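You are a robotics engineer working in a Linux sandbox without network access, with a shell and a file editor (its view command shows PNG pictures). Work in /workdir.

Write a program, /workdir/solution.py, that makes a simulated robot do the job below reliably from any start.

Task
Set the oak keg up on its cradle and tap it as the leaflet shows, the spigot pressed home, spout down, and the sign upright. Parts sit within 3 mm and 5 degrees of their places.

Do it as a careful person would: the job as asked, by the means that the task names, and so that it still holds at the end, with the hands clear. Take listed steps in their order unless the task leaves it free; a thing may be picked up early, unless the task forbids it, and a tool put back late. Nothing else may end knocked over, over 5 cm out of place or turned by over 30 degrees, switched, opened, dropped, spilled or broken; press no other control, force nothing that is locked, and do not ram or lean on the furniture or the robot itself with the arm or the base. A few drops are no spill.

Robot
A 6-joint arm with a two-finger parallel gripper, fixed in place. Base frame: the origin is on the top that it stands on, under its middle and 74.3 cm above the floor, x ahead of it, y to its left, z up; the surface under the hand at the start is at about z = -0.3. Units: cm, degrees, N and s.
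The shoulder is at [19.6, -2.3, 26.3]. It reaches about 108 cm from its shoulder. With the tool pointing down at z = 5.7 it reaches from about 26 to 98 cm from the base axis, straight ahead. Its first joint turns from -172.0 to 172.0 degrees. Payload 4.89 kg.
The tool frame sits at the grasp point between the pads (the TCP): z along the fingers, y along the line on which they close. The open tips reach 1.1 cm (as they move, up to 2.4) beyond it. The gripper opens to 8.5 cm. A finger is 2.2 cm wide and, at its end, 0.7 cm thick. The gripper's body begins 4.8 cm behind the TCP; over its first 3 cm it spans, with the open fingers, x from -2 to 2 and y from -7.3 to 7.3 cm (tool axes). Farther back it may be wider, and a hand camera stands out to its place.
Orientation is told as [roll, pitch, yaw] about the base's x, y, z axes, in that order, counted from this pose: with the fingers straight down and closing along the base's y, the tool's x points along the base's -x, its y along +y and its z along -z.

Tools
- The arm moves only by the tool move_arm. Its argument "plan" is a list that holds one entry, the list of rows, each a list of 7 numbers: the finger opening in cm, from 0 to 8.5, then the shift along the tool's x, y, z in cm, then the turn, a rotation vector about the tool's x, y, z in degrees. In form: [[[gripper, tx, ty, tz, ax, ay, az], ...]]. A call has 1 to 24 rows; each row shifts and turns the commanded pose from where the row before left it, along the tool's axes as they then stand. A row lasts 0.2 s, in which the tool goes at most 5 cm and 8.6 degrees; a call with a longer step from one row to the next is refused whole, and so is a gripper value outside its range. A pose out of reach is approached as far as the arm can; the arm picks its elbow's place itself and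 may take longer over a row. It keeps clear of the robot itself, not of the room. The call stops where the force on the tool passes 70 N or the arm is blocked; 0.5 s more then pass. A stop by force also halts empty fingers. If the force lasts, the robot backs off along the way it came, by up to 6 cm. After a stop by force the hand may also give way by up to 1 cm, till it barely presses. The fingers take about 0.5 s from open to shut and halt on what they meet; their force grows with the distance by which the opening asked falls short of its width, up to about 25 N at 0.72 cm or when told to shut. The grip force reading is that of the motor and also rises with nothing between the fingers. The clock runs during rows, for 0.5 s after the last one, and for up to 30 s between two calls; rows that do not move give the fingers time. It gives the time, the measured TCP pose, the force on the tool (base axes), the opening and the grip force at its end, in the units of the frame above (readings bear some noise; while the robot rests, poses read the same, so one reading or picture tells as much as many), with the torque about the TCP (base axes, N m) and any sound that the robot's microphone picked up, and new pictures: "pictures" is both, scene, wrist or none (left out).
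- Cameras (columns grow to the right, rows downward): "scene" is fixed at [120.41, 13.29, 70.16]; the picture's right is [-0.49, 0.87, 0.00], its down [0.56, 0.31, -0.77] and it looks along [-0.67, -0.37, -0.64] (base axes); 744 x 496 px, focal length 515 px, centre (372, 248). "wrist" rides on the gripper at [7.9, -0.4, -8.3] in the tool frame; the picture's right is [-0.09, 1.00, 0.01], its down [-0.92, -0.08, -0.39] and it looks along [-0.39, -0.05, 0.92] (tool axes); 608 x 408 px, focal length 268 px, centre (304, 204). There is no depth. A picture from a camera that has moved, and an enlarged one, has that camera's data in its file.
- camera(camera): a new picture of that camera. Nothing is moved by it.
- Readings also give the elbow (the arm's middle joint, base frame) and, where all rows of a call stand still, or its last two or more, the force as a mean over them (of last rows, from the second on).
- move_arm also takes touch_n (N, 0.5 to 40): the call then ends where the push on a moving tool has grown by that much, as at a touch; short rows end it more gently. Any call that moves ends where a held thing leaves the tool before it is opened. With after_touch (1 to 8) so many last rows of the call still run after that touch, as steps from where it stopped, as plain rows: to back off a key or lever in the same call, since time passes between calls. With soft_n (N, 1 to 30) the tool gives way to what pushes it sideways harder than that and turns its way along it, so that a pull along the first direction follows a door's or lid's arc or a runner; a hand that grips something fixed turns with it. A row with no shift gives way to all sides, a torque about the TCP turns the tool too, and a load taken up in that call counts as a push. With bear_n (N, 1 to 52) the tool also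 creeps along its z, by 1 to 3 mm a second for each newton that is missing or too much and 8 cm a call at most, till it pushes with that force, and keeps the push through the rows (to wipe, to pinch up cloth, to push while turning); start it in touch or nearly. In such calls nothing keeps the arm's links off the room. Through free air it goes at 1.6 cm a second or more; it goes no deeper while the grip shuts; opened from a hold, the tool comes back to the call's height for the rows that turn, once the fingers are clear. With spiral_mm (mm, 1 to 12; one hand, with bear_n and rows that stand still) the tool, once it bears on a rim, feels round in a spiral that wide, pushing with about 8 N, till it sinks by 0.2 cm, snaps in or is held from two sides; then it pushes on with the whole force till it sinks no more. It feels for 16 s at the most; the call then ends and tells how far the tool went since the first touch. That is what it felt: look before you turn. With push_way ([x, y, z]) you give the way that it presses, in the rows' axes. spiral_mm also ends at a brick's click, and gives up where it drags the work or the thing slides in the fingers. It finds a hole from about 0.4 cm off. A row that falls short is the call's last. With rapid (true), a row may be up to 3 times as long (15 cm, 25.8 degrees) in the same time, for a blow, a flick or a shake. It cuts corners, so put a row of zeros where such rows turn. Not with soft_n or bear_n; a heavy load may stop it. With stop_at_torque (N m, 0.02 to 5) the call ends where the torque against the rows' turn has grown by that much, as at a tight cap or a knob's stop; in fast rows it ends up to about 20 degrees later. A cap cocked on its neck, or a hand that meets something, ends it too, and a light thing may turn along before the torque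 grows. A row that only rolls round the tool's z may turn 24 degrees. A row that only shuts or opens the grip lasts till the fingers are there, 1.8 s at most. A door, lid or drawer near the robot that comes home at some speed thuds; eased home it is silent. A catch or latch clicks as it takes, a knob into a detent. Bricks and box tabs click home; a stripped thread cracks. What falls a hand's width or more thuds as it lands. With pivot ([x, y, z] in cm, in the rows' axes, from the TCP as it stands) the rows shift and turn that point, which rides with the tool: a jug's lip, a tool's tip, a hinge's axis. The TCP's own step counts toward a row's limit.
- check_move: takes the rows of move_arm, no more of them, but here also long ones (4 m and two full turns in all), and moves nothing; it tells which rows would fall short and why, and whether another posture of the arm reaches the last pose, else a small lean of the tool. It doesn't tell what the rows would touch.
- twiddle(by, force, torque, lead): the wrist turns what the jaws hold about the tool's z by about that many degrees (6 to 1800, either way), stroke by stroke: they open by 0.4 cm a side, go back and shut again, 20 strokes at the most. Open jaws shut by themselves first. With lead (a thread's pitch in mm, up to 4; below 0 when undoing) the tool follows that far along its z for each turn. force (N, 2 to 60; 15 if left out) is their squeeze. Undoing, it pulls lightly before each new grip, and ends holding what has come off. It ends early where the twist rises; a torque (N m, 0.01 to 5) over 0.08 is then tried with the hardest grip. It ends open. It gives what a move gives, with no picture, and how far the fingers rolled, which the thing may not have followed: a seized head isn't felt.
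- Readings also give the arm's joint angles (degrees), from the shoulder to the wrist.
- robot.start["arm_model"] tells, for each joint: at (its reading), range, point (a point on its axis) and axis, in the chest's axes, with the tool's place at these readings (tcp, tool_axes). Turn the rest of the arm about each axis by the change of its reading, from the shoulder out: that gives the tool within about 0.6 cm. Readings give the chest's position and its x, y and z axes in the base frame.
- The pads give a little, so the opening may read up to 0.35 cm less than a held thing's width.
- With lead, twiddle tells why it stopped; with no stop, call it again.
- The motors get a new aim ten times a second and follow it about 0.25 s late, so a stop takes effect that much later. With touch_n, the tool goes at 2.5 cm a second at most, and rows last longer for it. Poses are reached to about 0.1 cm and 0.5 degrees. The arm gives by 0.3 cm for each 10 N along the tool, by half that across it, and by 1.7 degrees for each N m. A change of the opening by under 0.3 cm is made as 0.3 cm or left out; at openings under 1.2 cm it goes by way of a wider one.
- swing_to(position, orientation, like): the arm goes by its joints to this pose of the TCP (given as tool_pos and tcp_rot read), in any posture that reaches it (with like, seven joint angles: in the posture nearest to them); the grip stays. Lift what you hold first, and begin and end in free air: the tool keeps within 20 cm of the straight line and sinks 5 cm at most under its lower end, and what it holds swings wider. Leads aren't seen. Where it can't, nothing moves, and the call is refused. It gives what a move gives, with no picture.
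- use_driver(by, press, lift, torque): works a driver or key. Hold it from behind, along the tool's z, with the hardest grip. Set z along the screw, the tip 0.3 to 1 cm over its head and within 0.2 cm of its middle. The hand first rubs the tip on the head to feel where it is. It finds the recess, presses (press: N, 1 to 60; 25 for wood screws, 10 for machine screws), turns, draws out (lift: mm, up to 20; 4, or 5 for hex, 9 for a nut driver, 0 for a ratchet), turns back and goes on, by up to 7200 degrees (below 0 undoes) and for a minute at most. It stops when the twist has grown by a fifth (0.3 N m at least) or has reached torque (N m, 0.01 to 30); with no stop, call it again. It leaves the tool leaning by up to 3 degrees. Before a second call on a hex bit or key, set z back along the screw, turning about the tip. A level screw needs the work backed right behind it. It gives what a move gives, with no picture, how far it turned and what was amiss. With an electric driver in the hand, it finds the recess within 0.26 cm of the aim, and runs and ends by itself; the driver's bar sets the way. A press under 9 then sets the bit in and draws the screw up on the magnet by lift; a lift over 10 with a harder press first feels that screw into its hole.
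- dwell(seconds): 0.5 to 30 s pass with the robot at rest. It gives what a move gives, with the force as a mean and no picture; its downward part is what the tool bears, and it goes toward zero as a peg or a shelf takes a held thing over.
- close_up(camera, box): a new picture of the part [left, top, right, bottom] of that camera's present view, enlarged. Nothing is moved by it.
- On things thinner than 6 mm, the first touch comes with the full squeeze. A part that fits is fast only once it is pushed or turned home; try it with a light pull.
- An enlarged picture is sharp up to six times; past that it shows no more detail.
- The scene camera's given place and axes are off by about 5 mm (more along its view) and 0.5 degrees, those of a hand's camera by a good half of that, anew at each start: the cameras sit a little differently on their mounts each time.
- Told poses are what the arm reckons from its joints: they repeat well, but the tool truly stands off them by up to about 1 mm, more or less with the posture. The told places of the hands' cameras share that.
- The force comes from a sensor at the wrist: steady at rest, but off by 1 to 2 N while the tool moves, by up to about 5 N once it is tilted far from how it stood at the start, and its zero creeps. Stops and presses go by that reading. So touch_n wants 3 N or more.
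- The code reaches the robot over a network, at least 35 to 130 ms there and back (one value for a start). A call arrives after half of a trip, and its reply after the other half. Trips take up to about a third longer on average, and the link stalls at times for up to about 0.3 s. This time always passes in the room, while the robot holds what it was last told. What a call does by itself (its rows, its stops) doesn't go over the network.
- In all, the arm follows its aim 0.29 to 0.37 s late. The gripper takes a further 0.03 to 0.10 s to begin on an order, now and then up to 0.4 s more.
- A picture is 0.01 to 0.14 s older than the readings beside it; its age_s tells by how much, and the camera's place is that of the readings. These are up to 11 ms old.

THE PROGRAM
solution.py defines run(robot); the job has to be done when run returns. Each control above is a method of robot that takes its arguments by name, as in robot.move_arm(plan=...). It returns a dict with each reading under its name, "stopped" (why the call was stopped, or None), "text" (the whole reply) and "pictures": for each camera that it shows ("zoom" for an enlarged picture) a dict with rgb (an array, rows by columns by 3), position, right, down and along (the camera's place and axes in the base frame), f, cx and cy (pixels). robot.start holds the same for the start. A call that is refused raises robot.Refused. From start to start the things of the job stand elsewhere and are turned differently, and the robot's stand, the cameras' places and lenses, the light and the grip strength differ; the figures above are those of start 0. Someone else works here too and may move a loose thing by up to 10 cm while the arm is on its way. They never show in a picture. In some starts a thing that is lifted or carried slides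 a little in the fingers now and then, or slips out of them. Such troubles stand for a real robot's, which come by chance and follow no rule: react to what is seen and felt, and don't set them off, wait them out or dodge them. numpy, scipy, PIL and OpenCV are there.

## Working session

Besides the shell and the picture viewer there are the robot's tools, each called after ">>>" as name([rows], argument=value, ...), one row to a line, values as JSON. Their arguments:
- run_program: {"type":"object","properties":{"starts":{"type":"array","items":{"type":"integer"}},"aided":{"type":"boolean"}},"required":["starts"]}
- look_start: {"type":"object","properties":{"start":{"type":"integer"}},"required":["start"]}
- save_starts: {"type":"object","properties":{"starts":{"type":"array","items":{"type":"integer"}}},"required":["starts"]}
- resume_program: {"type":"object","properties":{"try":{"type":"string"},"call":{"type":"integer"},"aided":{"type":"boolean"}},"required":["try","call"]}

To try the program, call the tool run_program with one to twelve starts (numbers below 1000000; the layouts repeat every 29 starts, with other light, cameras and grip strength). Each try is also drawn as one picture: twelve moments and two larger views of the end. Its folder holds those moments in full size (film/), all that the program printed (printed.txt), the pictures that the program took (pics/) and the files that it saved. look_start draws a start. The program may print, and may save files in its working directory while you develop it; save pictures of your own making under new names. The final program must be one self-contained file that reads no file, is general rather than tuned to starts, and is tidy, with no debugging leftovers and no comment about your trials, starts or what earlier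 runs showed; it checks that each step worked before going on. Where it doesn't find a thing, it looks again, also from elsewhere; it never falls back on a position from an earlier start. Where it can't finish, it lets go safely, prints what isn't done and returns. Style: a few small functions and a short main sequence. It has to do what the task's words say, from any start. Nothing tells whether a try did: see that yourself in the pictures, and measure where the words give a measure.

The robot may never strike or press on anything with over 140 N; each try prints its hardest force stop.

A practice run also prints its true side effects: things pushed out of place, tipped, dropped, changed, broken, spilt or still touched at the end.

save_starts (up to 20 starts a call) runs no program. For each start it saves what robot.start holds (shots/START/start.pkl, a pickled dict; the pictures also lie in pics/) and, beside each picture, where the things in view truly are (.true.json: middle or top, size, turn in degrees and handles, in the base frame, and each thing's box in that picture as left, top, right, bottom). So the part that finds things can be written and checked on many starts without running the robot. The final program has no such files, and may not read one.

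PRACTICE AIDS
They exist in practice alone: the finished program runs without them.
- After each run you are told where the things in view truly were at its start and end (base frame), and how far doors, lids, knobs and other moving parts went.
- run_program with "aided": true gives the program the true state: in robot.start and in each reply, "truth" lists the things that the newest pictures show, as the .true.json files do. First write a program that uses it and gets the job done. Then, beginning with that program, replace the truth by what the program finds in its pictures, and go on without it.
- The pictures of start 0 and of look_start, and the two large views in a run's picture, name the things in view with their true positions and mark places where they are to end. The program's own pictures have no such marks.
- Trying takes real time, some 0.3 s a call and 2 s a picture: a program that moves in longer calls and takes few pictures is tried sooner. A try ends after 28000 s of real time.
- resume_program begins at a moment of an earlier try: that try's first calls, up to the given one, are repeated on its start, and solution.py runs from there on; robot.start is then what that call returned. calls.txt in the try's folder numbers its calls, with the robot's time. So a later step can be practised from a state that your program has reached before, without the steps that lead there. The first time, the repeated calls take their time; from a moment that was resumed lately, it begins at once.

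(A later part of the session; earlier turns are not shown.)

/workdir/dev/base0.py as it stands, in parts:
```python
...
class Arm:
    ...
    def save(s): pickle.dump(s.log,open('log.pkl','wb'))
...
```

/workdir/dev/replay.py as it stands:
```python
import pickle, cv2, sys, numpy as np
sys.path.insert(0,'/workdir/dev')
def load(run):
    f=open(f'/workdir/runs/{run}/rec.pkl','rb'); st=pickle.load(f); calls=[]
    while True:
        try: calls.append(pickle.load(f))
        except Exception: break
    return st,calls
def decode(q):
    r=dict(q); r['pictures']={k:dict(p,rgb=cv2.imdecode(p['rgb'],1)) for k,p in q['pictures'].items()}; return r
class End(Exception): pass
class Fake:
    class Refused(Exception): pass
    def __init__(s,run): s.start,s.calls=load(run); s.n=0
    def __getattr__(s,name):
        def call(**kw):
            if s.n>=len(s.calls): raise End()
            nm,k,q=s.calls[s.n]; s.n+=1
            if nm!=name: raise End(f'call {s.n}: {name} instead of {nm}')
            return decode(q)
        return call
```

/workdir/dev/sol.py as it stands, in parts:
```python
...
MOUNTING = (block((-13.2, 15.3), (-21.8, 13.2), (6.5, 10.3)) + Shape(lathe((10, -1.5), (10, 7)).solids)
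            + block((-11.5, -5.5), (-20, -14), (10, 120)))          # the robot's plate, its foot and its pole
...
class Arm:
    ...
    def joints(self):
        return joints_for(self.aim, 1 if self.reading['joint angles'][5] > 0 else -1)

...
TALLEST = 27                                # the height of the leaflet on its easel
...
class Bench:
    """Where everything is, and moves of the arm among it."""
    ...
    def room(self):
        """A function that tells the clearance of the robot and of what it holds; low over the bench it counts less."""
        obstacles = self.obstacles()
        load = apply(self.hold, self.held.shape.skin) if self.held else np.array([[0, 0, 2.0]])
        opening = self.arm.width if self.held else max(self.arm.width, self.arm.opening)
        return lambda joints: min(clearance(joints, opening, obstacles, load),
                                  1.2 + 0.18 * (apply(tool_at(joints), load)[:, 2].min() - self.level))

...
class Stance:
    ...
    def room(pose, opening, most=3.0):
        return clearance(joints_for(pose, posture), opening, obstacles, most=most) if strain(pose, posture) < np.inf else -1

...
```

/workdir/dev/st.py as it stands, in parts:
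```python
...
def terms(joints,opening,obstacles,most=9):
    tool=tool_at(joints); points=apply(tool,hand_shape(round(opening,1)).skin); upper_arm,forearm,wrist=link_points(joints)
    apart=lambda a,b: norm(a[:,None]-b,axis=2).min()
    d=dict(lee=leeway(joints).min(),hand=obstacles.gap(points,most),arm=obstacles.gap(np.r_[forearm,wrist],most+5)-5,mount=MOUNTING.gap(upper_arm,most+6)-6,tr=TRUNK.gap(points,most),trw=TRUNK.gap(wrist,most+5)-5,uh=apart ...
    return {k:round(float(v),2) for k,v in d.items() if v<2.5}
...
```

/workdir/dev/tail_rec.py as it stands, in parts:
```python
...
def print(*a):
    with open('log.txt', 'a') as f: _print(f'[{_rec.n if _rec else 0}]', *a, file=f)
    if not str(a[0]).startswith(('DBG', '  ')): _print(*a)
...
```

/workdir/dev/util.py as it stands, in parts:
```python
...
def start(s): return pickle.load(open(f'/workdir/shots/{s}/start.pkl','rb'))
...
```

View /workdir/runs/053_start24/film.png

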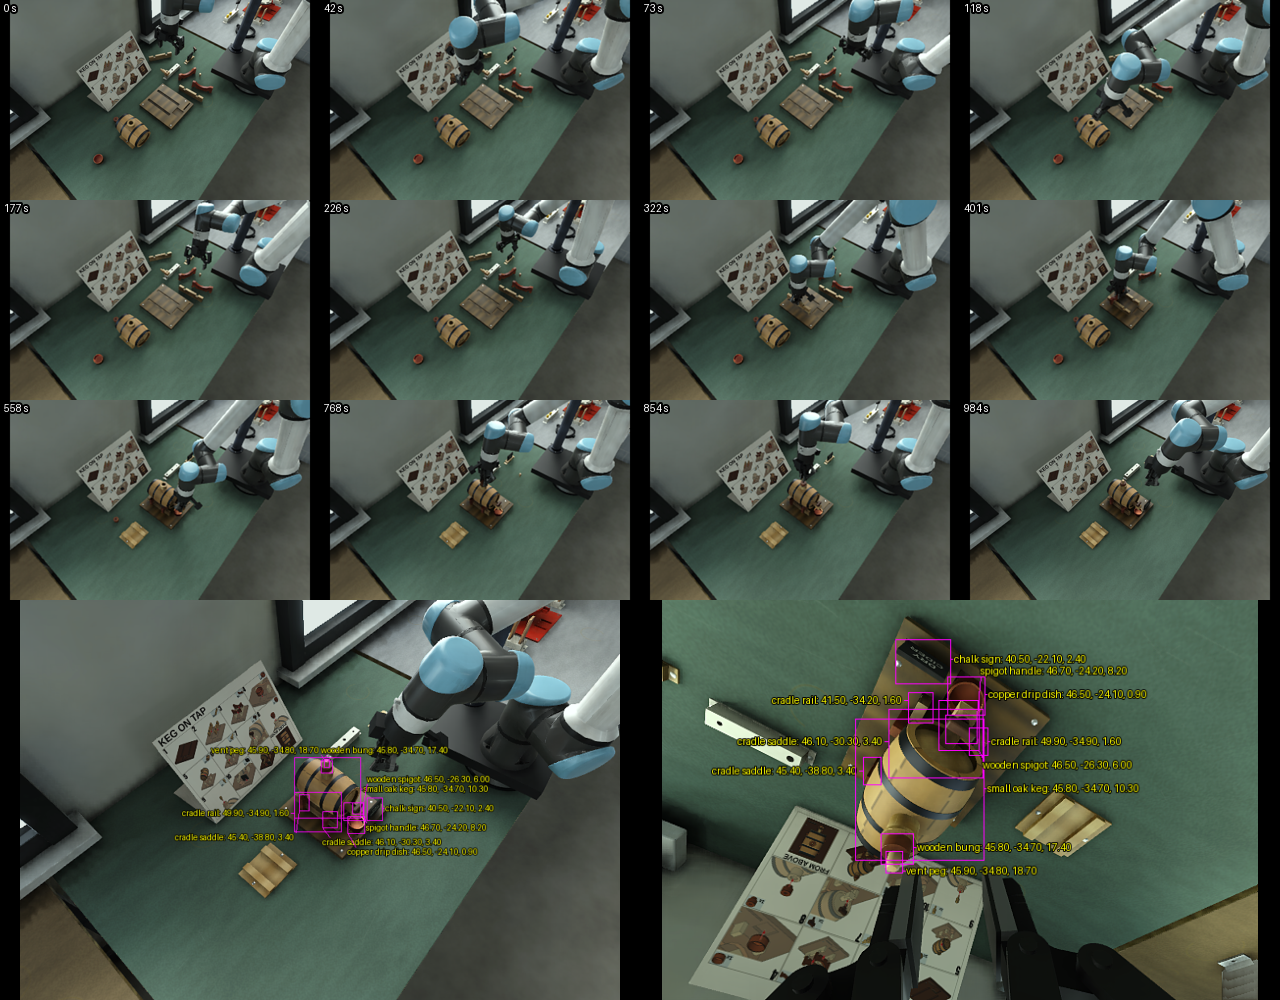

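>>> run_program(starts=[25,26,27,28,1001,1002])

```text
start 25: the program ran to its end; ended at 995 s after 677 calls; force stops 0; side effects: none; picture: runs/054_start25/film.png
truly, at the start (base frame, cm): cradle rail middle [26.8, -95.4, 1.5], turned -102.0 degrees; cradle saddle middle [21.6, -100.0, 2.2], turned -99.0 degrees; cradle rail middle [27.3, -76.9, 1.5], turned 6.0 degrees; cradle saddle middle [15.9, -69.3, 2.2], turned -154.0 degrees; small oak keg middle [31.7, -28.1, 7.2], turned -92.0 degrees; spigot handle middle [48.2, -76.8, 1.6], turned -68.0 degrees; wooden bung middle [36.1, -18.3, 0.9], turned 17.0 degrees; vent peg middle [27.6, -81.6, 1.3], turned -82.0 degrees; copper drip dish middle [44.5, -11.9, 0.8], turned 125.0 degrees; chalk sign middle [39.4, -92.0, 2.6], turned -92.0 degrees; wooden spigot middle [44.4, -70.5, 2.6], turned -92.0 degrees; keg leaflet middle [62.7, -48.5, 12.9], turned -99.0 degrees
truly, at the end (base frame, cm): cradle saddle middle [36.0, -53.3, 4.1], turned -92.0 degrees; cradle rail middle [31.9, -48.9, 2.3], turned -2.0 degrees; cradle saddle middle [27.5, -53.0, 4.1], turned 88.0 degrees; small oak keg middle [31.8, -53.2, 10.9], turned -92.0 degrees; spigot handle middle [21.3, -52.8, 8.9], turned 88.0 degrees; wooden bung middle [31.7, -53.3, 18.0], turned 58.0 degrees; vent peg middle [31.7, -53.3, 19.3], turned 115.0 degrees; copper drip dish middle [21.2, -52.8, 1.5], turned -61.0 degrees; chalk sign middle [19.5, -59.1, 3.0], turned 88.0 degrees; wooden spigot middle [23.4, -52.9, 6.7], turned -92.0 degrees
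the peg has slipped out
The keg is set up and tapped.

start 26: the program ran to its end; ended at 894 s after 620 calls; force stops 0; side effects: none; picture: runs/054_start26/film.png
truly, at the start (base frame, cm): cradle rail middle [33.3, -17.0, 1.2], turned 78.0 degrees; cradle saddle middle [19.9, -18.3, 1.9], turned 129.0 degrees; cradle rail middle [17.4, -29.3, 1.2], turned 17.0 degrees; cradle saddle middle [7.5, -58.6, 1.9], turned -22.0 degrees; small oak keg middle [72.1, -33.2, 7.0], turned 176.0 degrees; spigot handle middle [33.7, -37.2, 1.2], turned 13.0 degrees; wooden bung middle [83.3, -28.4, 0.5], turned -76.0 degrees; vent peg middle [5.6, -27.5, 0.9], turned 154.0 degrees; copper drip dish middle [94.1, -42.8, 0.4], turned -61.0 degrees; chalk sign middle [8.1, -39.4, 2.3], turned 176.0 degrees; wooden spigot middle [29.6, -44.9, 2.3], turned 176.0 degrees
truly, at the end (base frame, cm): cradle rail middle [51.4, -33.1, 2.0], turned 86.0 degrees; cradle saddle middle [47.4, -28.4, 3.8], turned 176.0 degrees; cradle rail middle [42.8, -32.5, 2.0], turned -94.0 degrees; cradle saddle middle [46.9, -37.2, 3.8], turned 176.0 degrees; small oak keg middle [47.1, -32.9, 10.9], turned 176.0 degrees; spigot handle middle [47.8, -22.1, 8.7], turned -4.0 degrees; wooden bung middle [47.2, -32.9, 18.2], turned -76.0 degrees; vent peg middle [47.2, -32.9, 19.5], turned -115.0 degrees; copper drip dish middle [47.7, -21.8, 1.2], turned -138.0 degrees; chalk sign middle [41.3, -19.9, 2.7], turned -4.0 degrees; wooden spigot middle [47.7, -24.2, 6.5], turned 176.0 degrees
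The keg is set up and tapped.

start 27: the program ran to its end; ended at 926 s after 619 calls; force stops 0; side effects: none; picture: runs/054_start27/film.png
truly, at the start (base frame, cm): cradle rail middle [48.5, 11.3, 1.9], turned 125.0 degrees; cradle saddle middle [26.7, 16.9, 2.5], turned -98.0 degrees; cradle rail middle [20.1, 29.9, 1.9], turned 23.0 degrees; cradle saddle middle [15.5, 34.7, 2.5], turned 33.0 degrees; small oak keg middle [21.7, 78.6, 7.6], turned -86.0 degrees; spigot handle middle [46.0, 31.8, 1.9], turned -39.0 degrees; wooden bung middle [35.7, 91.9, 1.2], turned -148.0 degrees; vent peg middle [23.1, 24.6, 1.6], turned 90.0 degrees; copper drip dish middle [-0.8, 91.9, 1.1], turned 164.0 degrees; chalk sign middle [36.8, 16.1, 2.9], turned -86.0 degrees; wooden spigot middle [39.2, 38.0, 2.9], turned -86.0 degrees; keg leaflet middle [48.0, 70.3, 12.5], turned -87.0 degrees
truly, at the end (base frame, cm): cradle rail middle [25.0, 49.5, 2.6], turned -176.0 degrees; cradle saddle middle [20.4, 53.4, 4.4], turned -86.0 degrees; cradle rail middle [24.3, 57.9, 2.6], turned 4.0 degrees; cradle saddle middle [28.9, 54.0, 4.4], turned -86.0 degrees; small oak keg middle [24.7, 53.7, 11.3], turned -86.0 degrees; spigot handle middle [14.1, 53.0, 9.2], turned 94.0 degrees; wooden bung middle [24.7, 53.7, 18.5], turned -92.0 degrees; vent peg middle [24.6, 53.7, 19.8], turned -7.0 degrees; copper drip dish middle [14.2, 53.0, 1.9], turned 148.0 degrees; chalk sign middle [13.2, 46.4, 3.3], turned 94.0 degrees; wooden spigot middle [16.2, 53.1, 7.0], turned -86.0 degrees
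The keg is set up and tapped.

start 28: the program ran to its end; ended at 912 s after 622 calls; force stops 0; side effects: none; picture: runs/054_start28/film.png
truly, at the start (base frame, cm): cradle rail middle [34.4, -18.7, 1.5], turned 81.0 degrees; cradle saddle middle [12.9, -50.8, 2.2], turned 34.0 degrees; cradle rail middle [47.5, -42.7, 1.5], turned 0.0 degrees; cradle saddle middle [20.4, -22.8, 2.2], turned -146.0 degrees; small oak keg middle [74.5, -28.4, 7.2], turned -180.0 degrees; spigot handle middle [23.7, -46.3, 1.6], turned -48.0 degrees; wooden bung middle [63.6, -30.7, 0.9], turned -83.0 degrees; vent peg middle [30.7, -19.7, 1.2], turned -10.0 degrees; copper drip dish middle [82.7, -3.9, 0.8], turned 16.0 degrees; chalk sign middle [11.1, -39.1, 2.6], turned -180.0 degrees; wooden spigot middle [32.7, -43.0, 2.6], turned -180.0 degrees; keg leaflet middle [61.3, -55.3, 12.5], turned 179.0 degrees
truly, at the end (base frame, cm): cradle rail middle [53.7, -29.5, 2.2], turned -90.0 degrees; cradle saddle middle [49.6, -33.8, 4.0], turned 0.0 degrees; cradle rail middle [45.3, -29.6, 2.2], turned -90.0 degrees; cradle saddle middle [49.5, -25.3, 4.0], turned -180.0 degrees; small oak keg middle [49.5, -29.6, 10.8], turned -180.0 degrees; spigot handle middle [49.5, -19.1, 8.7], turned 0.0 degrees; wooden bung middle [49.6, -29.6, 17.8], turned -126.0 degrees; vent peg middle [49.5, -29.7, 19.1], turned -168.0 degrees; copper drip dish middle [49.4, -19.2, 1.5], turned 137.0 degrees; chalk sign middle [43.1, -17.7, 3.0], turned 0.0 degrees; wooden spigot middle [49.5, -21.2, 6.6], turned -180.0 degrees
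The keg is set up and tapped.

start 1001: the program ran to its end; ended at 997 s after 675 calls; force stops 0; side effects: none; picture: runs/054_start1001/film.png
truly, at the start (base frame, cm): cradle rail middle [62.1, -24.7, 1.8], turned 94.0 degrees; cradle saddle middle [15.6, -35.6, 2.6], turned -95.0 degrees; cradle rail middle [28.1, -20.3, 1.8], turned -104.0 degrees; cradle saddle middle [1.3, -31.3, 2.6], turned -102.0 degrees; small oak keg middle [72.6, -37.0, 7.9], turned 176.0 degrees; spigot handle middle [14.6, -47.9, 1.9], turned 44.0 degrees; wooden bung middle [69.8, -21.3, 1.1], turned 10.0 degrees; vent peg middle [42.1, -46.4, 1.5], turned -87.0 degrees; copper drip dish middle [90.7, -47.8, 1.0], turned 86.0 degrees; chalk sign middle [8.5, -42.5, 3.0], turned 176.0 degrees; wooden spigot middle [30.1, -48.4, 3.0], turned 176.0 degrees
truly, at the end (base frame, cm): cradle rail middle [52.0, -36.7, 2.6], turned 86.0 degrees; cradle saddle middle [47.2, -40.9, 4.6], turned 176.0 degrees; cradle rail middle [43.0, -36.0, 2.6], turned 86.0 degrees; cradle saddle middle [47.9, -31.9, 4.6], turned 176.0 degrees; small oak keg middle [47.5, -36.4, 11.8], turned 176.0 degrees; spigot handle middle [48.4, -25.3, 9.6], turned 176.0 degrees; wooden bung middle [47.6, -36.5, 19.4], turned 127.0 degrees; vent peg middle [47.6, -36.5, 20.8], turned -157.0 degrees; copper drip dish middle [48.4, -25.1, 1.8], turned 34.0 degrees; chalk sign middle [41.7, -23.1, 3.4], turned -4.0 degrees; wooden spigot middle [48.2, -27.5, 7.3], turned 176.0 degrees
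The keg is set up and tapped.

start 1002: the program ran to its end; ended at 919 s after 633 calls; force stops 0; side effects: none; picture: runs/054_start1002/film.png
truly, at the start (base frame, cm): cradle rail middle [35.7, 12.4, 1.0], turned 63.0 degrees; cradle saddle middle [46.3, 0.1, 1.7], turned -176.0 degrees; cradle rail middle [24.3, -23.1, 1.0], turned 51.0 degrees; cradle saddle middle [46.3, -34.2, 1.7], turned 155.0 degrees; small oak keg middle [75.0, 32.5, 6.7], turned -134.0 degrees; spigot handle middle [42.4, -21.5, 1.1], turned 103.0 degrees; wooden bung middle [99.9, 45.3, 0.3], turned -115.0 degrees; vent peg middle [61.7, 1.0, 0.7], turned 86.0 degrees; copper drip dish middle [85.5, 44.0, 0.2], turned 126.0 degrees; chalk sign middle [37.8, -19.9, 2.1], turned -134.0 degrees; wooden spigot middle [56.0, -7.3, 2.1], turned -134.0 degrees; keg leaflet middle [77.8, -4.9, 12.0], turned -133.0 degrees
truly, at the end (base frame, cm): cradle rail middle [55.3, 11.0, 1.8], turned -44.0 degrees; cradle saddle middle [55.2, 17.0, 3.6], turned 46.0 degrees; cradle rail middle [61.2, 17.0, 1.8], turned -44.0 degrees; cradle saddle middle [61.3, 11.0, 3.6], turned 45.0 degrees; small oak keg middle [58.3, 14.0, 10.5], turned -134.0 degrees; spigot handle middle [50.7, 21.4, 8.4], turned -134.0 degrees; wooden bung middle [58.3, 14.0, 17.6], turned -116.0 degrees; vent peg middle [58.3, 14.0, 19.0], turned -90.0 degrees; copper drip dish middle [50.6, 21.4, 1.0], turned 15.0 degrees; chalk sign middle [45.0, 17.9, 2.5], turned 45.0 degrees; wooden spigot middle [52.2, 20.0, 6.2], turned -134.0 degrees
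The keg is set up and tapped.
```

```bash
cd /workdir && cmp solution.py runs/054_start25/solution.py && cmp solution.py runs/053_start20/solution.py && echo same && cp solution.py tmp/final_v1.py && ls runs/054_start25/pics | tail -40 | grep png | tr '\n' ' '
```

```text
same
697_zoom.png 698_zoom.png 701_zoom.png 702_wrist.png 706_zoom.png 707_zoom.png 708_zoom.png 709_zoom.png 712_zoom.png 713_zoom.png 714_zoom.png 715_zoom.png 718_zoom.png 719_zoom.png 720_zoom.png 721_zoom.png 724_zoom.png 725_zoom.png 726_zoom.png 727_zoom.png 
```

View /workdir/runs/054_start25/film.png

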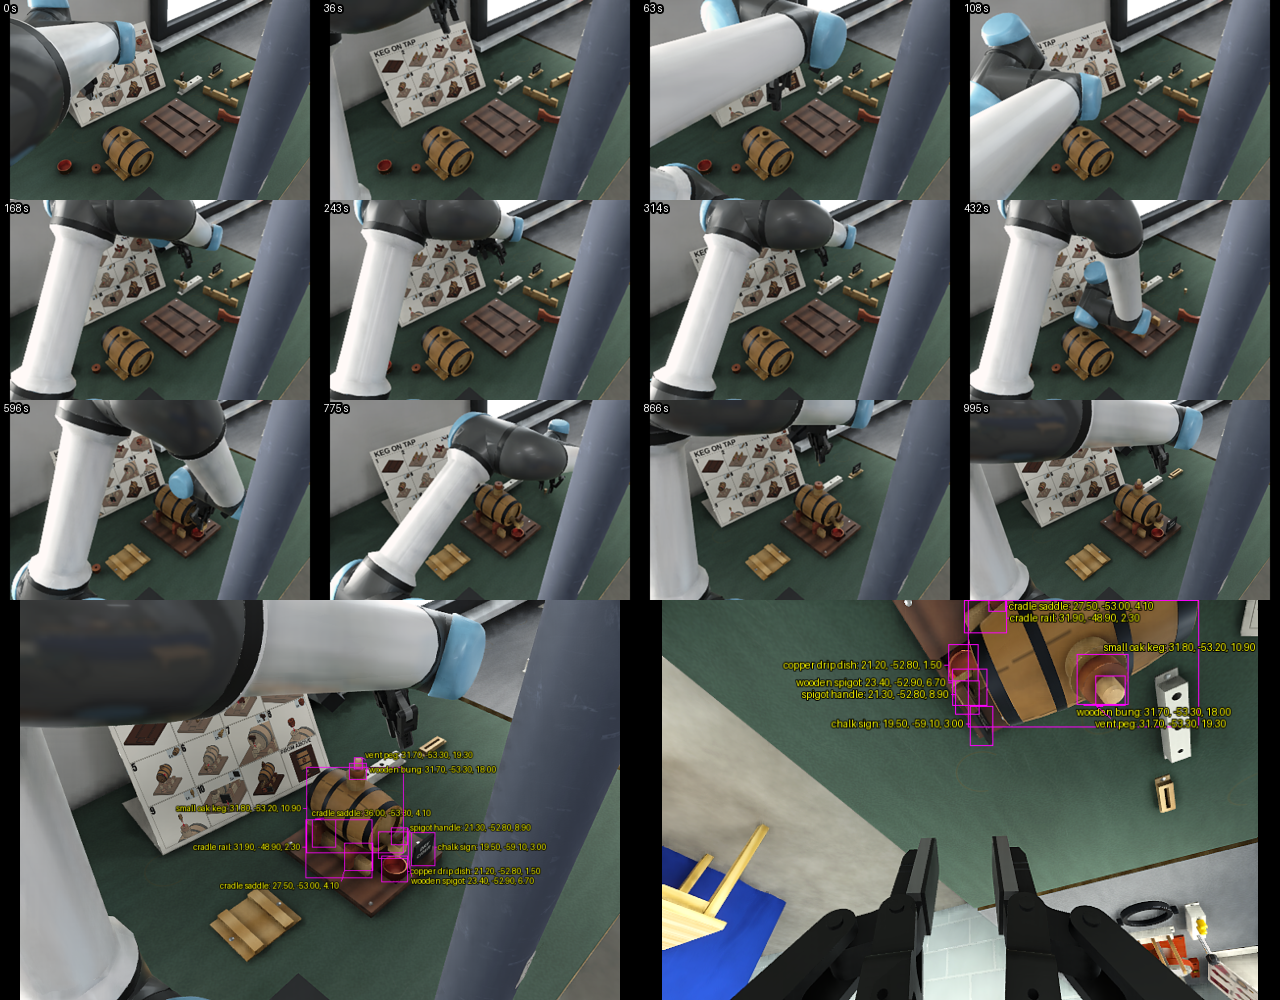

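```bash
cd /workdir && python3 - <<'E'
from PIL import Image
d='runs/054_start25/pics/'
names=['698_zoom','702_wrist','709_zoom','715_zoom','721_zoom','727_zoom']
im=Image.new('RGB',(1368,612))
for i,n in enumerate(names): im.paste(Image.open(d+n+'.png').convert('RGB').resize((456,306)),(456*(i%3),306*(i//3)))
im.save('tmp/rail25.png')
E
```

```text
(no output)
```

View /workdir/tmp/rail25.png

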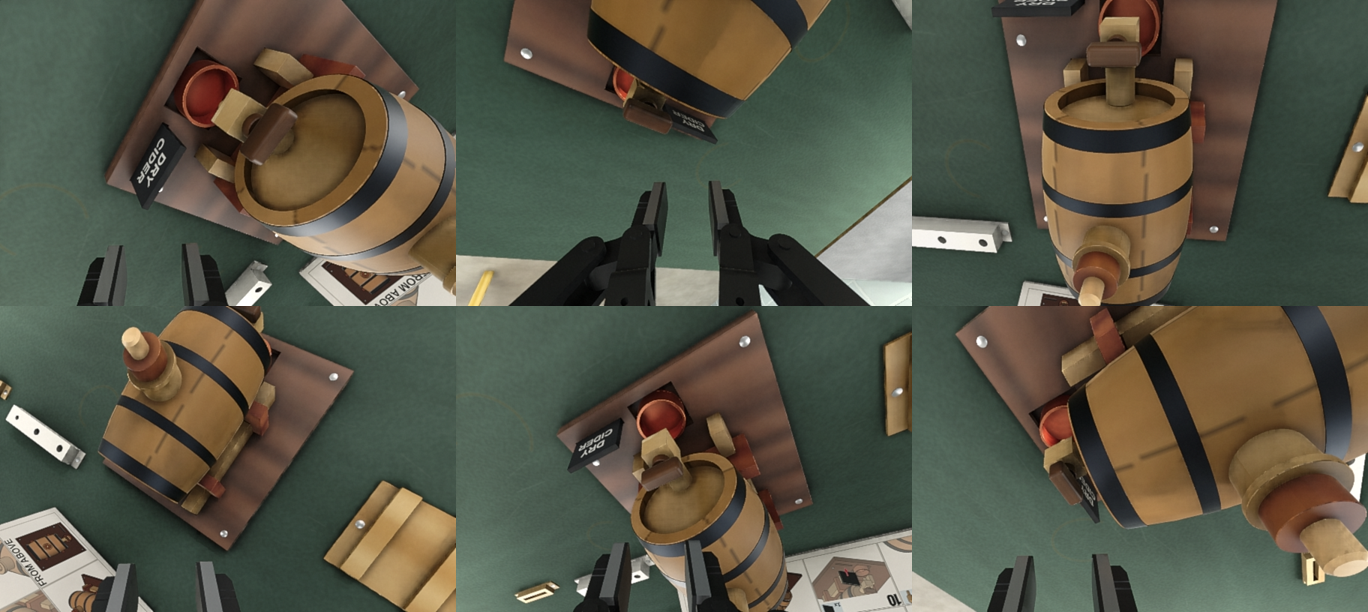

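>>> run_program(starts=[2033,2034,2035,2036,2039,2041])

```text
start 2033: the program ran to its end; ended at 1117 s after 726 calls; force stops 0; side effects: none; picture: runs/055_start2033/film.png
truly, at the start (base frame, cm): cradle rail middle [7.5, 54.0, 1.6], turned -96.0 degrees; cradle saddle middle [13.2, 20.4, 2.3], turned 71.0 degrees; cradle rail middle [50.9, 12.6, 1.6], turned 124.0 degrees; cradle saddle middle [23.5, -3.0, 2.3], turned 136.0 degrees; small oak keg middle [21.7, 71.4, 7.3], turned -83.0 degrees; spigot handle middle [26.3, 11.6, 1.6], turned 61.0 degrees; wooden bung middle [37.3, 96.2, 0.9], turned -30.0 degrees; vent peg middle [31.5, 34.3, 1.3], turned 126.0 degrees; copper drip dish middle [5.0, 66.3, 0.8], turned 128.0 degrees; chalk sign middle [39.0, 9.5, 2.7], turned -83.0 degrees; wooden spigot middle [40.6, 31.4, 2.7], turned -83.0 degrees; keg leaflet middle [55.8, 43.6, 12.6], turned -74.0 degrees
truly, at the end (base frame, cm): cradle rail middle [26.1, 42.5, 2.3], turned -173.0 degrees; cradle saddle middle [29.8, 47.2, 4.1], turned 97.0 degrees; cradle rail middle [25.1, 50.8, 2.3], turned -173.0 degrees; cradle saddle middle [21.4, 46.2, 4.1], turned -83.0 degrees; small oak keg middle [25.6, 46.7, 10.9], turned -83.0 degrees; spigot handle middle [15.1, 45.5, 8.9], turned -83.0 degrees; wooden bung middle [25.6, 46.8, 18.0], turned 177.0 degrees; vent peg middle [25.6, 46.8, 19.3], turned 95.0 degrees; copper drip dish middle [15.1, 45.5, 1.6], turned -54.0 degrees; chalk sign middle [14.3, 39.1, 3.0], turned -83.0 degrees; wooden spigot middle [17.2, 45.7, 6.7], turned -83.0 degrees
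the rail has slipped out
the handle has slipped out
The keg is set up and tapped.

start 2034: the program ran to its end; ended at 1117 s after 755 calls; force stops 0; side effects: none; picture: runs/055_start2034/film.png
truly, at the start (base frame, cm): cradle rail middle [40.2, 2.6, 1.3], turned 84.0 degrees; cradle saddle middle [27.4, -29.1, 2.0], turned -179.0 degrees; cradle rail middle [32.7, -45.9, 1.3], turned -3.0 degrees; cradle saddle middle [31.6, -13.5, 2.0], turned -175.0 degrees; small oak keg middle [78.0, -16.6, 7.0], turned -173.0 degrees; spigot handle middle [48.5, -17.0, 2.1], turned 70.0 degrees; wooden bung middle [103.6, -20.1, 0.7], turned 76.0 degrees; vent peg middle [39.8, -21.7, 1.0], turned -76.0 degrees; copper drip dish middle [90.7, -27.7, 0.6], turned -51.0 degrees; chalk sign middle [16.2, -34.5, 2.4], turned -173.0 degrees; wooden spigot middle [38.2, -35.9, 2.4], turned -173.0 degrees; keg leaflet middle [65.2, -47.2, 11.7], turned -169.0 degrees
truly, at the end (base frame, cm): cradle rail middle [49.1, -21.3, 2.1], turned 97.0 degrees; cradle saddle middle [52.8, -16.5, 3.9], turned 7.0 degrees; cradle rail middle [57.5, -20.2, 2.1], turned -83.0 degrees; cradle saddle middle [53.8, -25.0, 3.9], turned -173.0 degrees; small oak keg middle [53.3, -20.8, 10.8], turned -173.0 degrees; spigot handle middle [51.9, -10.2, 8.7], turned -172.0 degrees; wooden bung middle [53.3, -20.8, 17.9], turned -19.0 degrees; vent peg middle [53.4, -20.8, 19.3], turned -28.0 degrees; copper drip dish middle [52.0, -10.3, 1.3], turned 59.0 degrees; chalk sign middle [45.4, -9.5, 2.8], turned 6.0 degrees; wooden spigot middle [52.2, -12.3, 6.5], turned -173.0 degrees
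The keg is set up and tapped.

start 2035: the program ran to its end; ended at 893 s after 616 calls; force stops 0; side effects: none; picture: runs/055_start2035/film.png
truly, at the start (base frame, cm): cradle rail middle [63.0, -9.6, 1.1], turned -125.0 degrees; cradle saddle middle [54.9, -58.7, 1.9], turned 86.0 degrees; cradle rail middle [52.8, -27.7, 1.1], turned 134.0 degrees; cradle saddle middle [30.0, -26.8, 1.9], turned -4.0 degrees; small oak keg middle [105.2, -25.5, 7.0], turned -178.0 degrees; spigot handle middle [44.8, -41.6, 1.2], turned 90.0 degrees; wooden bung middle [88.1, -4.3, 0.5], turned -31.0 degrees; vent peg middle [67.7, -36.9, 0.9], turned 44.0 degrees; copper drip dish middle [100.1, -37.8, 0.4], turned 26.0 degrees; chalk sign middle [42.1, -37.9, 2.3], turned -178.0 degrees; wooden spigot middle [64.0, -41.3, 2.2], turned -178.0 degrees
truly, at the end (base frame, cm): cradle rail middle [84.6, -27.4, 1.9], turned -88.0 degrees; cradle saddle middle [80.1, -23.1, 3.8], turned 2.0 degrees; cradle rail middle [75.9, -27.7, 1.9], turned 92.0 degrees; cradle saddle middle [80.5, -31.9, 3.8], turned -178.0 degrees; small oak keg middle [80.3, -27.5, 10.8], turned -178.0 degrees; spigot handle middle [79.9, -16.7, 8.7], turned -178.0 degrees; wooden bung middle [80.4, -27.5, 18.1], turned -23.0 degrees; vent peg middle [80.4, -27.6, 19.4], turned 148.0 degrees; copper drip dish middle [79.8, -16.5, 1.1], turned -49.0 degrees; chalk sign middle [73.2, -15.3, 2.6], turned 2.0 degrees; wooden spigot middle [80.0, -18.8, 6.4], turned -178.0 degrees
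The keg is set up and tapped.

start 2036: the program ran to its end; ended at 1158 s after 703 calls; force stops 0; side effects: none; picture: runs/055_start2036/film.png
truly, at the start (base frame, cm): cradle rail middle [28.8, -29.6, 1.5], turned 176.0 degrees; cradle saddle middle [31.0, -35.0, 2.2], turned 5.0 degrees; cradle rail middle [25.7, -42.9, 1.5], turned 21.0 degrees; cradle saddle middle [31.2, -60.7, 2.2], turned -72.0 degrees; small oak keg middle [33.3, 9.9, 7.2], turned -89.0 degrees; spigot handle middle [44.3, -53.5, 2.0], turned -83.0 degrees; vent peg middle [49.8, -44.6, 1.2], turned 150.0 degrees; copper drip dish middle [25.0, 29.1, 0.7], turned -110.0 degrees; chalk sign middle [37.7, -21.1, 3.7], turned -175.0 degrees; wooden spigot middle [48.2, -31.7, 2.6], turned -89.0 degrees
truly, at the end (base frame, cm): cradle rail middle [34.6, -10.8, 2.2], turned -179.0 degrees; cradle saddle middle [39.0, -15.1, 4.1], turned -89.0 degrees; cradle rail middle [34.7, -19.4, 2.2], turned -179.0 degrees; cradle saddle middle [30.3, -15.2, 4.1], turned -89.0 degrees; small oak keg middle [34.8, -15.1, 11.0], turned -89.0 degrees; spigot handle middle [24.1, -15.3, 8.9], turned 91.0 degrees; wooden bung middle [34.8, -15.2, 18.2], turned 53.0 degrees; vent peg middle [34.8, -15.2, 19.6], turned 168.0 degrees; copper drip dish middle [23.8, -15.4, 1.5], turned -76.0 degrees; chalk sign middle [22.6, -21.7, 2.9], turned 91.0 degrees; wooden spigot middle [26.3, -15.2, 6.6], turned -89.0 degrees; keg leaflet middle [63.6, -11.8, 12.0], turned -95.0 degrees
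there is no way to put the spigot there
The keg is set up and tapped.

start 2039: the program ran to its end; ended at 891 s after 614 calls; force stops 0; side effects: none; picture: runs/055_start2039/film.png
truly, at the start (base frame, cm): cradle rail middle [76.8, -25.1, 1.2], turned -114.0 degrees; cradle saddle middle [49.2, -25.7, 1.9], turned -6.0 degrees; cradle rail middle [85.2, -43.9, 1.2], turned -36.0 degrees; cradle saddle middle [100.1, -19.1, 1.9], turned 147.0 degrees; small oak keg middle [38.9, 7.6, 6.8], turned -43.0 degrees; spigot handle middle [58.9, 6.8, 1.2], turned -30.0 degrees; wooden bung middle [29.3, 24.4, 0.5], turned -24.0 degrees; vent peg middle [65.0, -37.5, 0.9], turned -42.0 degrees; copper drip dish middle [40.9, -6.1, 0.4], turned -47.0 degrees; chalk sign middle [92.4, -28.2, 2.3], turned -43.0 degrees; wooden spigot middle [79.3, -10.4, 2.3], turned -43.0 degrees; keg leaflet middle [76.9, 12.8, 12.1], turned -43.0 degrees
truly, at the end (base frame, cm): cradle rail middle [54.9, -5.8, 1.9], turned -133.0 degrees; cradle saddle middle [55.1, -11.7, 3.7], turned -43.0 degrees; cradle rail middle [61.0, -11.5, 1.9], turned 47.0 degrees; cradle saddle middle [60.9, -5.5, 3.7], turned 137.0 degrees; small oak keg middle [58.0, -8.6, 10.5], turned -43.0 degrees; spigot handle middle [50.9, -16.2, 8.4], turned -43.0 degrees; wooden bung middle [58.0, -8.6, 17.5], turned 17.0 degrees; vent peg middle [58.0, -8.6, 18.8], turned 79.0 degrees; copper drip dish middle [50.8, -16.4, 1.2], turned -115.0 degrees; chalk sign middle [54.4, -21.6, 2.6], turned -43.0 degrees; wooden spigot middle [52.3, -14.7, 6.3], turned -43.0 degrees; keg leaflet middle [76.9, 12.8, 12.1], turned -43.0 degrees
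The keg is set up and tapped.

start 2041: the program ran to its end; ended at 879 s after 608 calls; force stops 0; side effects: none; picture: runs/055_start2041/film.png
truly, at the start (base frame, cm): cradle rail middle [11.0, -68.2, 2.0], turned -73.0 degrees; cradle saddle middle [14.6, -88.8, 2.7], turned -67.0 degrees; cradle rail middle [23.2, -79.1, 2.0], turned -80.0 degrees; cradle saddle middle [35.8, -83.1, 2.7], turned 171.0 degrees; small oak keg middle [30.0, -25.1, 7.9], turned -94.0 degrees; spigot handle middle [46.6, -79.0, 2.0], turned 176.0 degrees; wooden bung middle [43.6, -14.8, 1.3], turned -43.0 degrees; vent peg middle [31.0, -93.3, 1.7], turned 26.0 degrees; copper drip dish middle [52.8, -15.3, 1.2], turned -139.0 degrees; chalk sign middle [35.8, -89.1, 3.1], turned -94.0 degrees; wooden spigot middle [41.5, -67.6, 3.1], turned -94.0 degrees; keg leaflet middle [54.5, -42.7, 12.4], turned -99.0 degrees
truly, at the end (base frame, cm): cradle rail middle [29.7, -45.7, 2.7], turned -4.0 degrees; cradle saddle middle [25.0, -49.8, 4.6], turned -94.0 degrees; cradle rail middle [29.1, -54.5, 2.7], turned -4.0 degrees; cradle saddle middle [33.9, -50.4, 4.6], turned -94.0 degrees; small oak keg middle [29.5, -50.1, 11.8], turned -94.0 degrees; spigot handle middle [18.5, -49.4, 9.6], turned -94.0 degrees; wooden bung middle [29.4, -50.2, 19.2], turned -179.0 degrees; vent peg middle [29.4, -50.2, 20.6], turned -11.0 degrees; copper drip dish middle [18.3, -49.4, 2.0], turned -74.0 degrees; chalk sign middle [16.4, -55.8, 3.5], turned 86.0 degrees; wooden spigot middle [20.7, -49.6, 7.3], turned -94.0 degrees; keg leaflet middle [54.5, -42.7, 12.4], turned -99.0 degrees
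The keg is set up and tapped.
```

>>> run_program(starts=[2043,2047,2048,2049,2032,2038])

```text
start 2043: the program ran to its end; ended at 975 s after 673 calls; force stops 0; side effects: none; picture: runs/056_start2043/film.png
truly, at the start (base frame, cm): cradle rail middle [33.8, -39.5, 1.1], turned -135.0 degrees; cradle saddle middle [23.9, -21.5, 1.8], turned -155.0 degrees; cradle rail middle [59.9, -6.2, 1.1], turned -130.0 degrees; cradle saddle middle [31.7, -8.3, 1.8], turned -12.0 degrees; small oak keg middle [68.0, 18.2, 6.8], turned -141.0 degrees; spigot handle middle [20.9, -3.3, 1.2], turned 30.0 degrees; wooden bung middle [81.2, 13.6, 0.5], turned -160.0 degrees; vent peg middle [12.8, -24.4, 0.9], turned -76.0 degrees; copper drip dish middle [80.4, 32.1, 0.4], turned 94.0 degrees; chalk sign middle [25.2, -29.8, 2.2], turned -141.0 degrees; wooden spigot middle [44.6, -19.4, 2.2], turned -141.0 degrees; keg leaflet middle [67.6, -19.7, 12.5], turned -143.0 degrees
truly, at the end (base frame, cm): cradle rail middle [46.1, -1.1, 1.9], turned -51.0 degrees; cradle saddle middle [46.7, 4.9, 3.7], turned -141.0 degrees; cradle rail middle [52.6, 4.2, 1.9], turned -51.0 degrees; cradle saddle middle [52.1, -1.7, 3.7], turned 39.0 degrees; small oak keg middle [49.4, 1.5, 10.5], turned -141.0 degrees; spigot handle middle [42.7, 9.7, 8.4], turned -141.0 degrees; wooden bung middle [49.4, 1.5, 17.6], turned 58.0 degrees; vent peg middle [49.5, 1.5, 18.9], turned 8.0 degrees; copper drip dish middle [42.6, 9.7, 1.1], turned 180.0 degrees; chalk sign middle [36.8, 6.9, 2.6], turned 39.0 degrees; wooden spigot middle [44.0, 8.1, 6.2], turned -141.0 degrees
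the fingers did not get the dish
The keg is set up and tapped.

start 2047: the program ran to its end; ended at 24 s after 3 calls; force stops 0; side effects: none; picture: runs/056_start2047/film.png
truly, at the start (base frame, cm): cradle rail middle [24.5, -86.8, 1.7], turned -84.0 degrees; cradle saddle middle [29.6, -75.6, 2.4], turned -102.0 degrees; cradle rail middle [2.4, -61.1, 1.7], turned -15.0 degrees; cradle saddle middle [49.1, -87.8, 2.4], turned 62.0 degrees; small oak keg middle [30.0, -26.5, 7.4], turned -95.0 degrees; spigot handle middle [27.4, -97.5, 1.7], turned -116.0 degrees; wooden bung middle [10.8, -47.5, 1.0], turned 111.0 degrees; vent peg middle [24.0, -72.9, 1.4], turned 134.0 degrees; chalk sign middle [34.8, -90.7, 2.8], turned -95.0 degrees; wooden spigot middle [40.7, -69.4, 2.8], turned -95.0 degrees
truly, at the end (base frame, cm): cradle rail middle [24.5, -86.8, 1.7], turned -84.0 degrees; cradle saddle middle [29.6, -75.6, 2.4], turned -102.0 degrees; cradle rail middle [2.4, -61.1, 1.7], turned -15.0 degrees; cradle saddle middle [49.1, -87.8, 2.4], turned 62.0 degrees; small oak keg middle [30.0, -26.5, 7.4], turned -95.0 degrees; spigot handle middle [27.4, -97.5, 1.7], turned -116.0 degrees; wooden bung middle [10.8, -47.5, 1.0], turned 111.0 degrees; vent peg middle [24.0, -72.9, 1.4], turned 134.0 degrees; chalk sign middle [34.8, -90.7, 2.8], turned -95.0 degrees; wooden spigot middle [40.7, -69.4, 2.8], turned -95.0 degrees
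the board was not found
the board was not found
the board was not found
the trouble does not end
Not fitted: rail, rail, saddle, saddle, dish, keg, spigot, handle, bung, peg, sign

start 2048: the program ran to its end; ended at 1087 s after 737 calls; force stops 0; side effects: none; picture: runs/056_start2048/film.png
truly, at the start (base frame, cm): cradle rail middle [16.5, -61.9, 1.8], turned -157.0 degrees; cradle saddle middle [36.6, -18.2, 2.5], turned 160.0 degrees; cradle rail middle [23.6, -36.4, 1.8], turned 97.0 degrees; cradle saddle middle [12.5, -31.0, 2.5], turned -12.0 degrees; small oak keg middle [68.6, -40.8, 7.7], turned 174.0 degrees; spigot handle middle [-2.4, -30.3, 1.9], turned 109.0 degrees; wooden bung middle [60.4, -29.2, 1.1], turned 168.0 degrees; vent peg middle [16.8, -19.7, 1.5], turned -114.0 degrees; copper drip dish middle [83.2, -21.6, 1.0], turned -54.0 degrees; chalk sign middle [4.4, -44.1, 2.9], turned 174.0 degrees; wooden spigot middle [25.7, -50.7, 2.9], turned 174.0 degrees; keg leaflet middle [55.3, -62.9, 12.4], turned 176.0 degrees
truly, at the end (base frame, cm): cradle rail middle [39.3, -38.8, 2.6], turned -96.0 degrees; cradle saddle middle [44.2, -34.9, 4.5], turned -6.0 degrees; cradle rail middle [48.0, -39.7, 2.6], turned 84.0 degrees; cradle saddle middle [43.3, -43.7, 4.5], turned -6.0 degrees; small oak keg middle [43.7, -39.2, 11.5], turned 174.0 degrees; spigot handle middle [44.9, -28.4, 9.4], turned 174.0 degrees; wooden bung middle [43.8, -39.3, 18.9], turned -160.0 degrees; vent peg middle [43.8, -39.3, 20.2], turned -99.0 degrees; copper drip dish middle [44.8, -28.4, 1.8], turned 56.0 degrees; chalk sign middle [38.4, -26.2, 3.3], turned -6.0 degrees; wooden spigot middle [44.7, -30.5, 7.2],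 turned 174.0 degrees
the handle did not go in
The keg is set up and tapped.

start 2049: the program ran to its end; ended at 930 s after 631 calls; force stops 0; side effects: none; picture: runs/056_start2049/film.png
truly, at the start (base frame, cm): cradle rail middle [28.6, -33.4, 1.8], turned -100.0 degrees; cradle saddle middle [6.2, -56.3, 2.5], turned 16.0 degrees; cradle rail middle [25.1, -26.9, 1.8], turned -111.0 degrees; cradle saddle middle [22.2, -59.3, 2.5], turned -79.0 degrees; small oak keg middle [73.0, -35.4, 7.5], turned 176.0 degrees; spigot handle middle [9.7, -32.9, 1.9], turned -148.0 degrees; wooden bung middle [73.4, -50.4, 1.2], turned -108.0 degrees; vent peg middle [34.4, -18.4, 1.5], turned 39.0 degrees; copper drip dish middle [84.0, -25.3, 1.1], turned 100.0 degrees; chalk sign middle [8.9, -41.1, 2.9], turned 176.0 degrees; wooden spigot middle [30.2, -46.7, 2.9], turned 176.0 degrees; keg leaflet middle [47.5, -65.7, 12.5], turned 180.0 degrees
truly, at the end (base frame, cm): cradle rail middle [52.2, -35.0, 2.5], turned -94.0 degrees; cradle saddle middle [47.7, -38.9, 4.3], turned -4.0 degrees; cradle rail middle [43.8, -34.4, 2.5], turned -94.0 degrees; cradle saddle middle [48.3, -30.4, 4.3], turned 176.0 degrees; small oak keg middle [48.0, -34.7, 11.2], turned 176.0 degrees; spigot handle middle [48.8, -24.2, 9.1], turned -3.0 degrees; wooden bung middle [48.0, -34.8, 18.3], turned 160.0 degrees; vent peg middle [48.0, -34.8, 19.6], turned 0.0 degrees; copper drip dish middle [48.7, -24.1, 1.8], turned 56.0 degrees; chalk sign middle [42.5, -22.2, 3.3], turned -5.0 degrees; wooden spigot middle [48.6, -26.3, 6.9], turned 176.0 degrees
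The keg is set up and tapped.

start 2032: the program ran to its end; ended at 1104 s after 740 calls; force stops 0; side effects: none; picture: runs/056_start2032/film.png
truly, at the start (base frame, cm): cradle rail middle [55.0, -42.7, 1.0], turned -128.0 degrees; cradle saddle middle [72.7, -32.3, 1.7], turned 9.0 degrees; cradle rail middle [93.8, -21.7, 1.0], turned 74.0 degrees; cradle saddle middle [90.9, -44.2, 1.7], turned 155.0 degrees; small oak keg middle [41.0, 2.9, 6.8], turned -46.0 degrees; spigot handle middle [83.0, -31.1, 1.0], turned -2.0 degrees; wooden bung middle [42.1, -12.2, 0.3], turned -32.0 degrees; vent peg middle [57.6, -31.7, 0.7], turned 10.0 degrees; copper drip dish middle [37.0, 20.7, 0.2], turned 115.0 degrees; chalk sign middle [92.4, -35.7, 2.1], turned -46.0 degrees; wooden spigot middle [80.2, -17.1, 2.1], turned -46.0 degrees
truly, at the end (base frame, cm): cradle rail middle [62.2, -17.4, 1.7], turned -136.0 degrees; cradle saddle middle [56.0, -17.4, 3.6], turned -46.0 degrees; cradle rail middle [56.1, -11.2, 1.7], turned 44.0 degrees; cradle saddle middle [62.4, -11.3, 3.6], turned 134.0 degrees; small oak keg middle [59.2, -14.3, 10.7], turned -46.0 degrees; spigot handle middle [51.4, -21.9, 8.5], turned -46.0 degrees; wooden bung middle [59.2, -14.4, 18.0], turned -7.0 degrees; vent peg middle [59.3, -14.4, 19.3], turned 98.0 degrees; copper drip dish middle [51.3, -21.9, 1.0], turned 13.0 degrees; chalk sign middle [54.8, -27.7, 2.5], turned 134.0 degrees; wooden spigot middle [52.9, -20.4, 6.3], turned -46.0 degrees; keg leaflet middle [78.6, 8.2, 11.4], turned -47.0 degrees
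the rail has slipped out
the rail has slipped out
The keg is set up and tapped.

start 2038: the program ran to its end; ended at 966 s after 626 calls; force stops 1, the hardest at 78 N; side effects: none; picture: runs/056_start2038/film.png
truly, at the start (base frame, cm): cradle rail middle [65.5, -40.8, 1.8], turned -115.0 degrees; cradle saddle middle [39.8, -29.4, 2.5], turned -71.0 degrees; cradle rail middle [19.5, -32.5, 1.8], turned 18.0 degrees; cradle saddle middle [29.4, -48.5, 2.5], turned 135.0 degrees; small oak keg middle [31.4, 16.8, 7.7], turned -84.0 degrees; spigot handle middle [53.9, -33.2, 1.8], turned -35.0 degrees; wooden bung middle [9.9, 38.2, 1.1], turned 177.0 degrees; vent peg middle [46.8, -51.8, 1.5], turned -96.0 degrees; copper drip dish middle [45.1, 7.0, 1.0], turned 93.0 degrees; chalk sign middle [48.1, -45.3, 2.9], turned -84.0 degrees; wooden spigot middle [50.1, -23.1, 2.9], turned -84.0 degrees; keg leaflet middle [63.3, -4.5, 12.7], turned -78.0 degrees
truly, at the end (base frame, cm): cradle rail middle [34.7, -3.5, 2.6], turned -174.0 degrees; cradle saddle middle [39.6, -7.4, 4.5], turned -84.0 degrees; cradle rail middle [35.7, -12.3, 2.6], turned 6.0 degrees; cradle saddle middle [30.7, -8.4, 4.5], turned 96.0 degrees; small oak keg middle [35.2, -7.9, 11.7], turned -84.0 degrees; spigot handle middle [24.2, -9.1, 9.5], turned -84.0 degrees; wooden bung middle [35.3, -7.9, 19.1], turned 64.0 degrees; vent peg middle [35.3, -7.9, 20.5], turned 164.0 degrees; copper drip dish middle [24.2, -9.1, 1.8], turned -162.0 degrees; chalk sign middle [23.3, -15.8, 3.3], turned -84.0 degrees; wooden spigot middle [26.4, -8.8, 7.2], turned -84.0 degrees; keg leaflet middle [63.3, -4.5, 12.7], turned -78.0 degrees
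The keg is set up and tapped.
```

>>> save_starts(starts=[2047])

```text
shots/2047: start.pkl, pics/000_scene.true.json, pics/000_wrist.true.json
```

```bash
cd /workdir && cat runs/056_start2047/calls.txt; ls runs/056_start2047/pics; ls runs/056_start2038; grep -v "move_arm$\|close_up$\|camera$\|check_move$" runs/056_start2038/calls.txt | head
```

```text
1 1.6 s camera
2 12.8 s camera
3 23.9 s camera
000_scene.json
000_scene.png
000_wrist.json
000_wrist.png
001_scene.json
001_scene.png
002_scene.json
002_scene.png
003_scene.json
003_scene.png
calls.txt
film
film.png
pics
printed.txt
solution.py
```

```bash
cd /workdir && cat > tmp/x.py <<'E'
from st import *
import os
class R: pass
for n in sorted(os.listdir('/workdir/shots'),key=lambda s:int(s) if s.isdigit() else -1):
    if not n.isdigit(): continue
    r=R(); r.start=pickle.load(open(f'/workdir/shots/{n}/start.pkl','rb'))
    b=Bench(r); b.headroom=TALLEST
    print(n,r.start['tool_pos'],b.arm.joints.round(0),round(b.room()(b.arm.joints),2),terms(b.arm.joints,8.5,MOUNTING), r.start['joint angles'] if n=='2047' else '')
E
./P tmp/x.py
```

```text
0 [12.35, -42.31, 29.1] [-100.   -8.  120.  113.   90. -100.] 0.1 {} 
1 [34.8, -36.32, 32.83] [-68.  -4. 111. 107.  90. -68.] 3.0 {} 
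2 [58.71, -13.73, 33.68] [-29.   7.  99. 106.  90. -29.] 3.0 {} 
3 [39.5, 35.67, 31.25] [ 31.   0. 110. 110.  90.  31.] 2.25 {} 
4 [44.38, -36.95, 26.03] [-58.   9. 108. 118.  90. -58.] -2.97 {} 
5 [33.11, -41.77, 32.39] [-73.   1. 107. 108.  90. -73.] 3.0 {} 
6 [57.04, 2.7, 27.1] [-12.   6. 111. 116.  90. -12.] -1.9 {} 
7 [61.84, -1.18, 33.48] [-15.   9.  97. 106.  90. -15.] 3.0 {} 
8 [47.66, -2.04, 33.04] [-22. -11. 117. 106.  90. -21.] 3.0 {} 
9 [60.41, -8.11, 33.78] [-23.   8.  98. 105.  90. -23.] 3.0 {} 
10 [44.63, 29.23, 31.58] [ 21.  -1. 110. 109.  90.  21.] 2.58 {} 
11 [36.57, -46.36, 34.75] [-71.   8.  96. 104.  90. -71.] 3.0 {} 
12 [58.07, 14.76, 29.14] [  2.   8. 104. 113.  90.   2.] 0.14 {} 
13 [39.96, -18.94, 28.19] [-49. -13. 126. 113.  90. -49.] -0.81 {} 
14 [59.48, 1.94, 23.18] [-12.  11. 110. 122.  90. -12.] -5.82 {} 
15 [38.3, -49.35, 33.28] [-70.  13.  92. 105.  90. -70.] 3.0 {} 
16 [42.88, -10.23, 27.24] [-36. -13. 128. 115.  90. -36.] -1.76 {} 
17 [52.78, -30.92, 28.41] [-47.  11. 102. 113.  90. -47.] -0.59 {} 
18 [17.65, -55.24, 26.98] [-92.  13. 102. 115.  90. -92.] -2.02 {} 
19 [44.66, -11.77, 25.56] [-36.  -9. 127. 118.  90. -36.] -3.44 {} 
39 [44.92, -5.4, 30.88] [-28. -14. 123. 109.  90. -28.] 1.88 {} 
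47 [49.9, -40.12, 24.34] [-55.  18. 100. 118.  90. -55.] -4.66 {} 
2047 [-0.73, -50.62, 26.43] [-113.    6.  111.  117.   90. -113.] -2.57 {'arm': -1.93} [-112.8, 6.0, 0.0, 111.2, 117.2, 90.0, -112.8]
```

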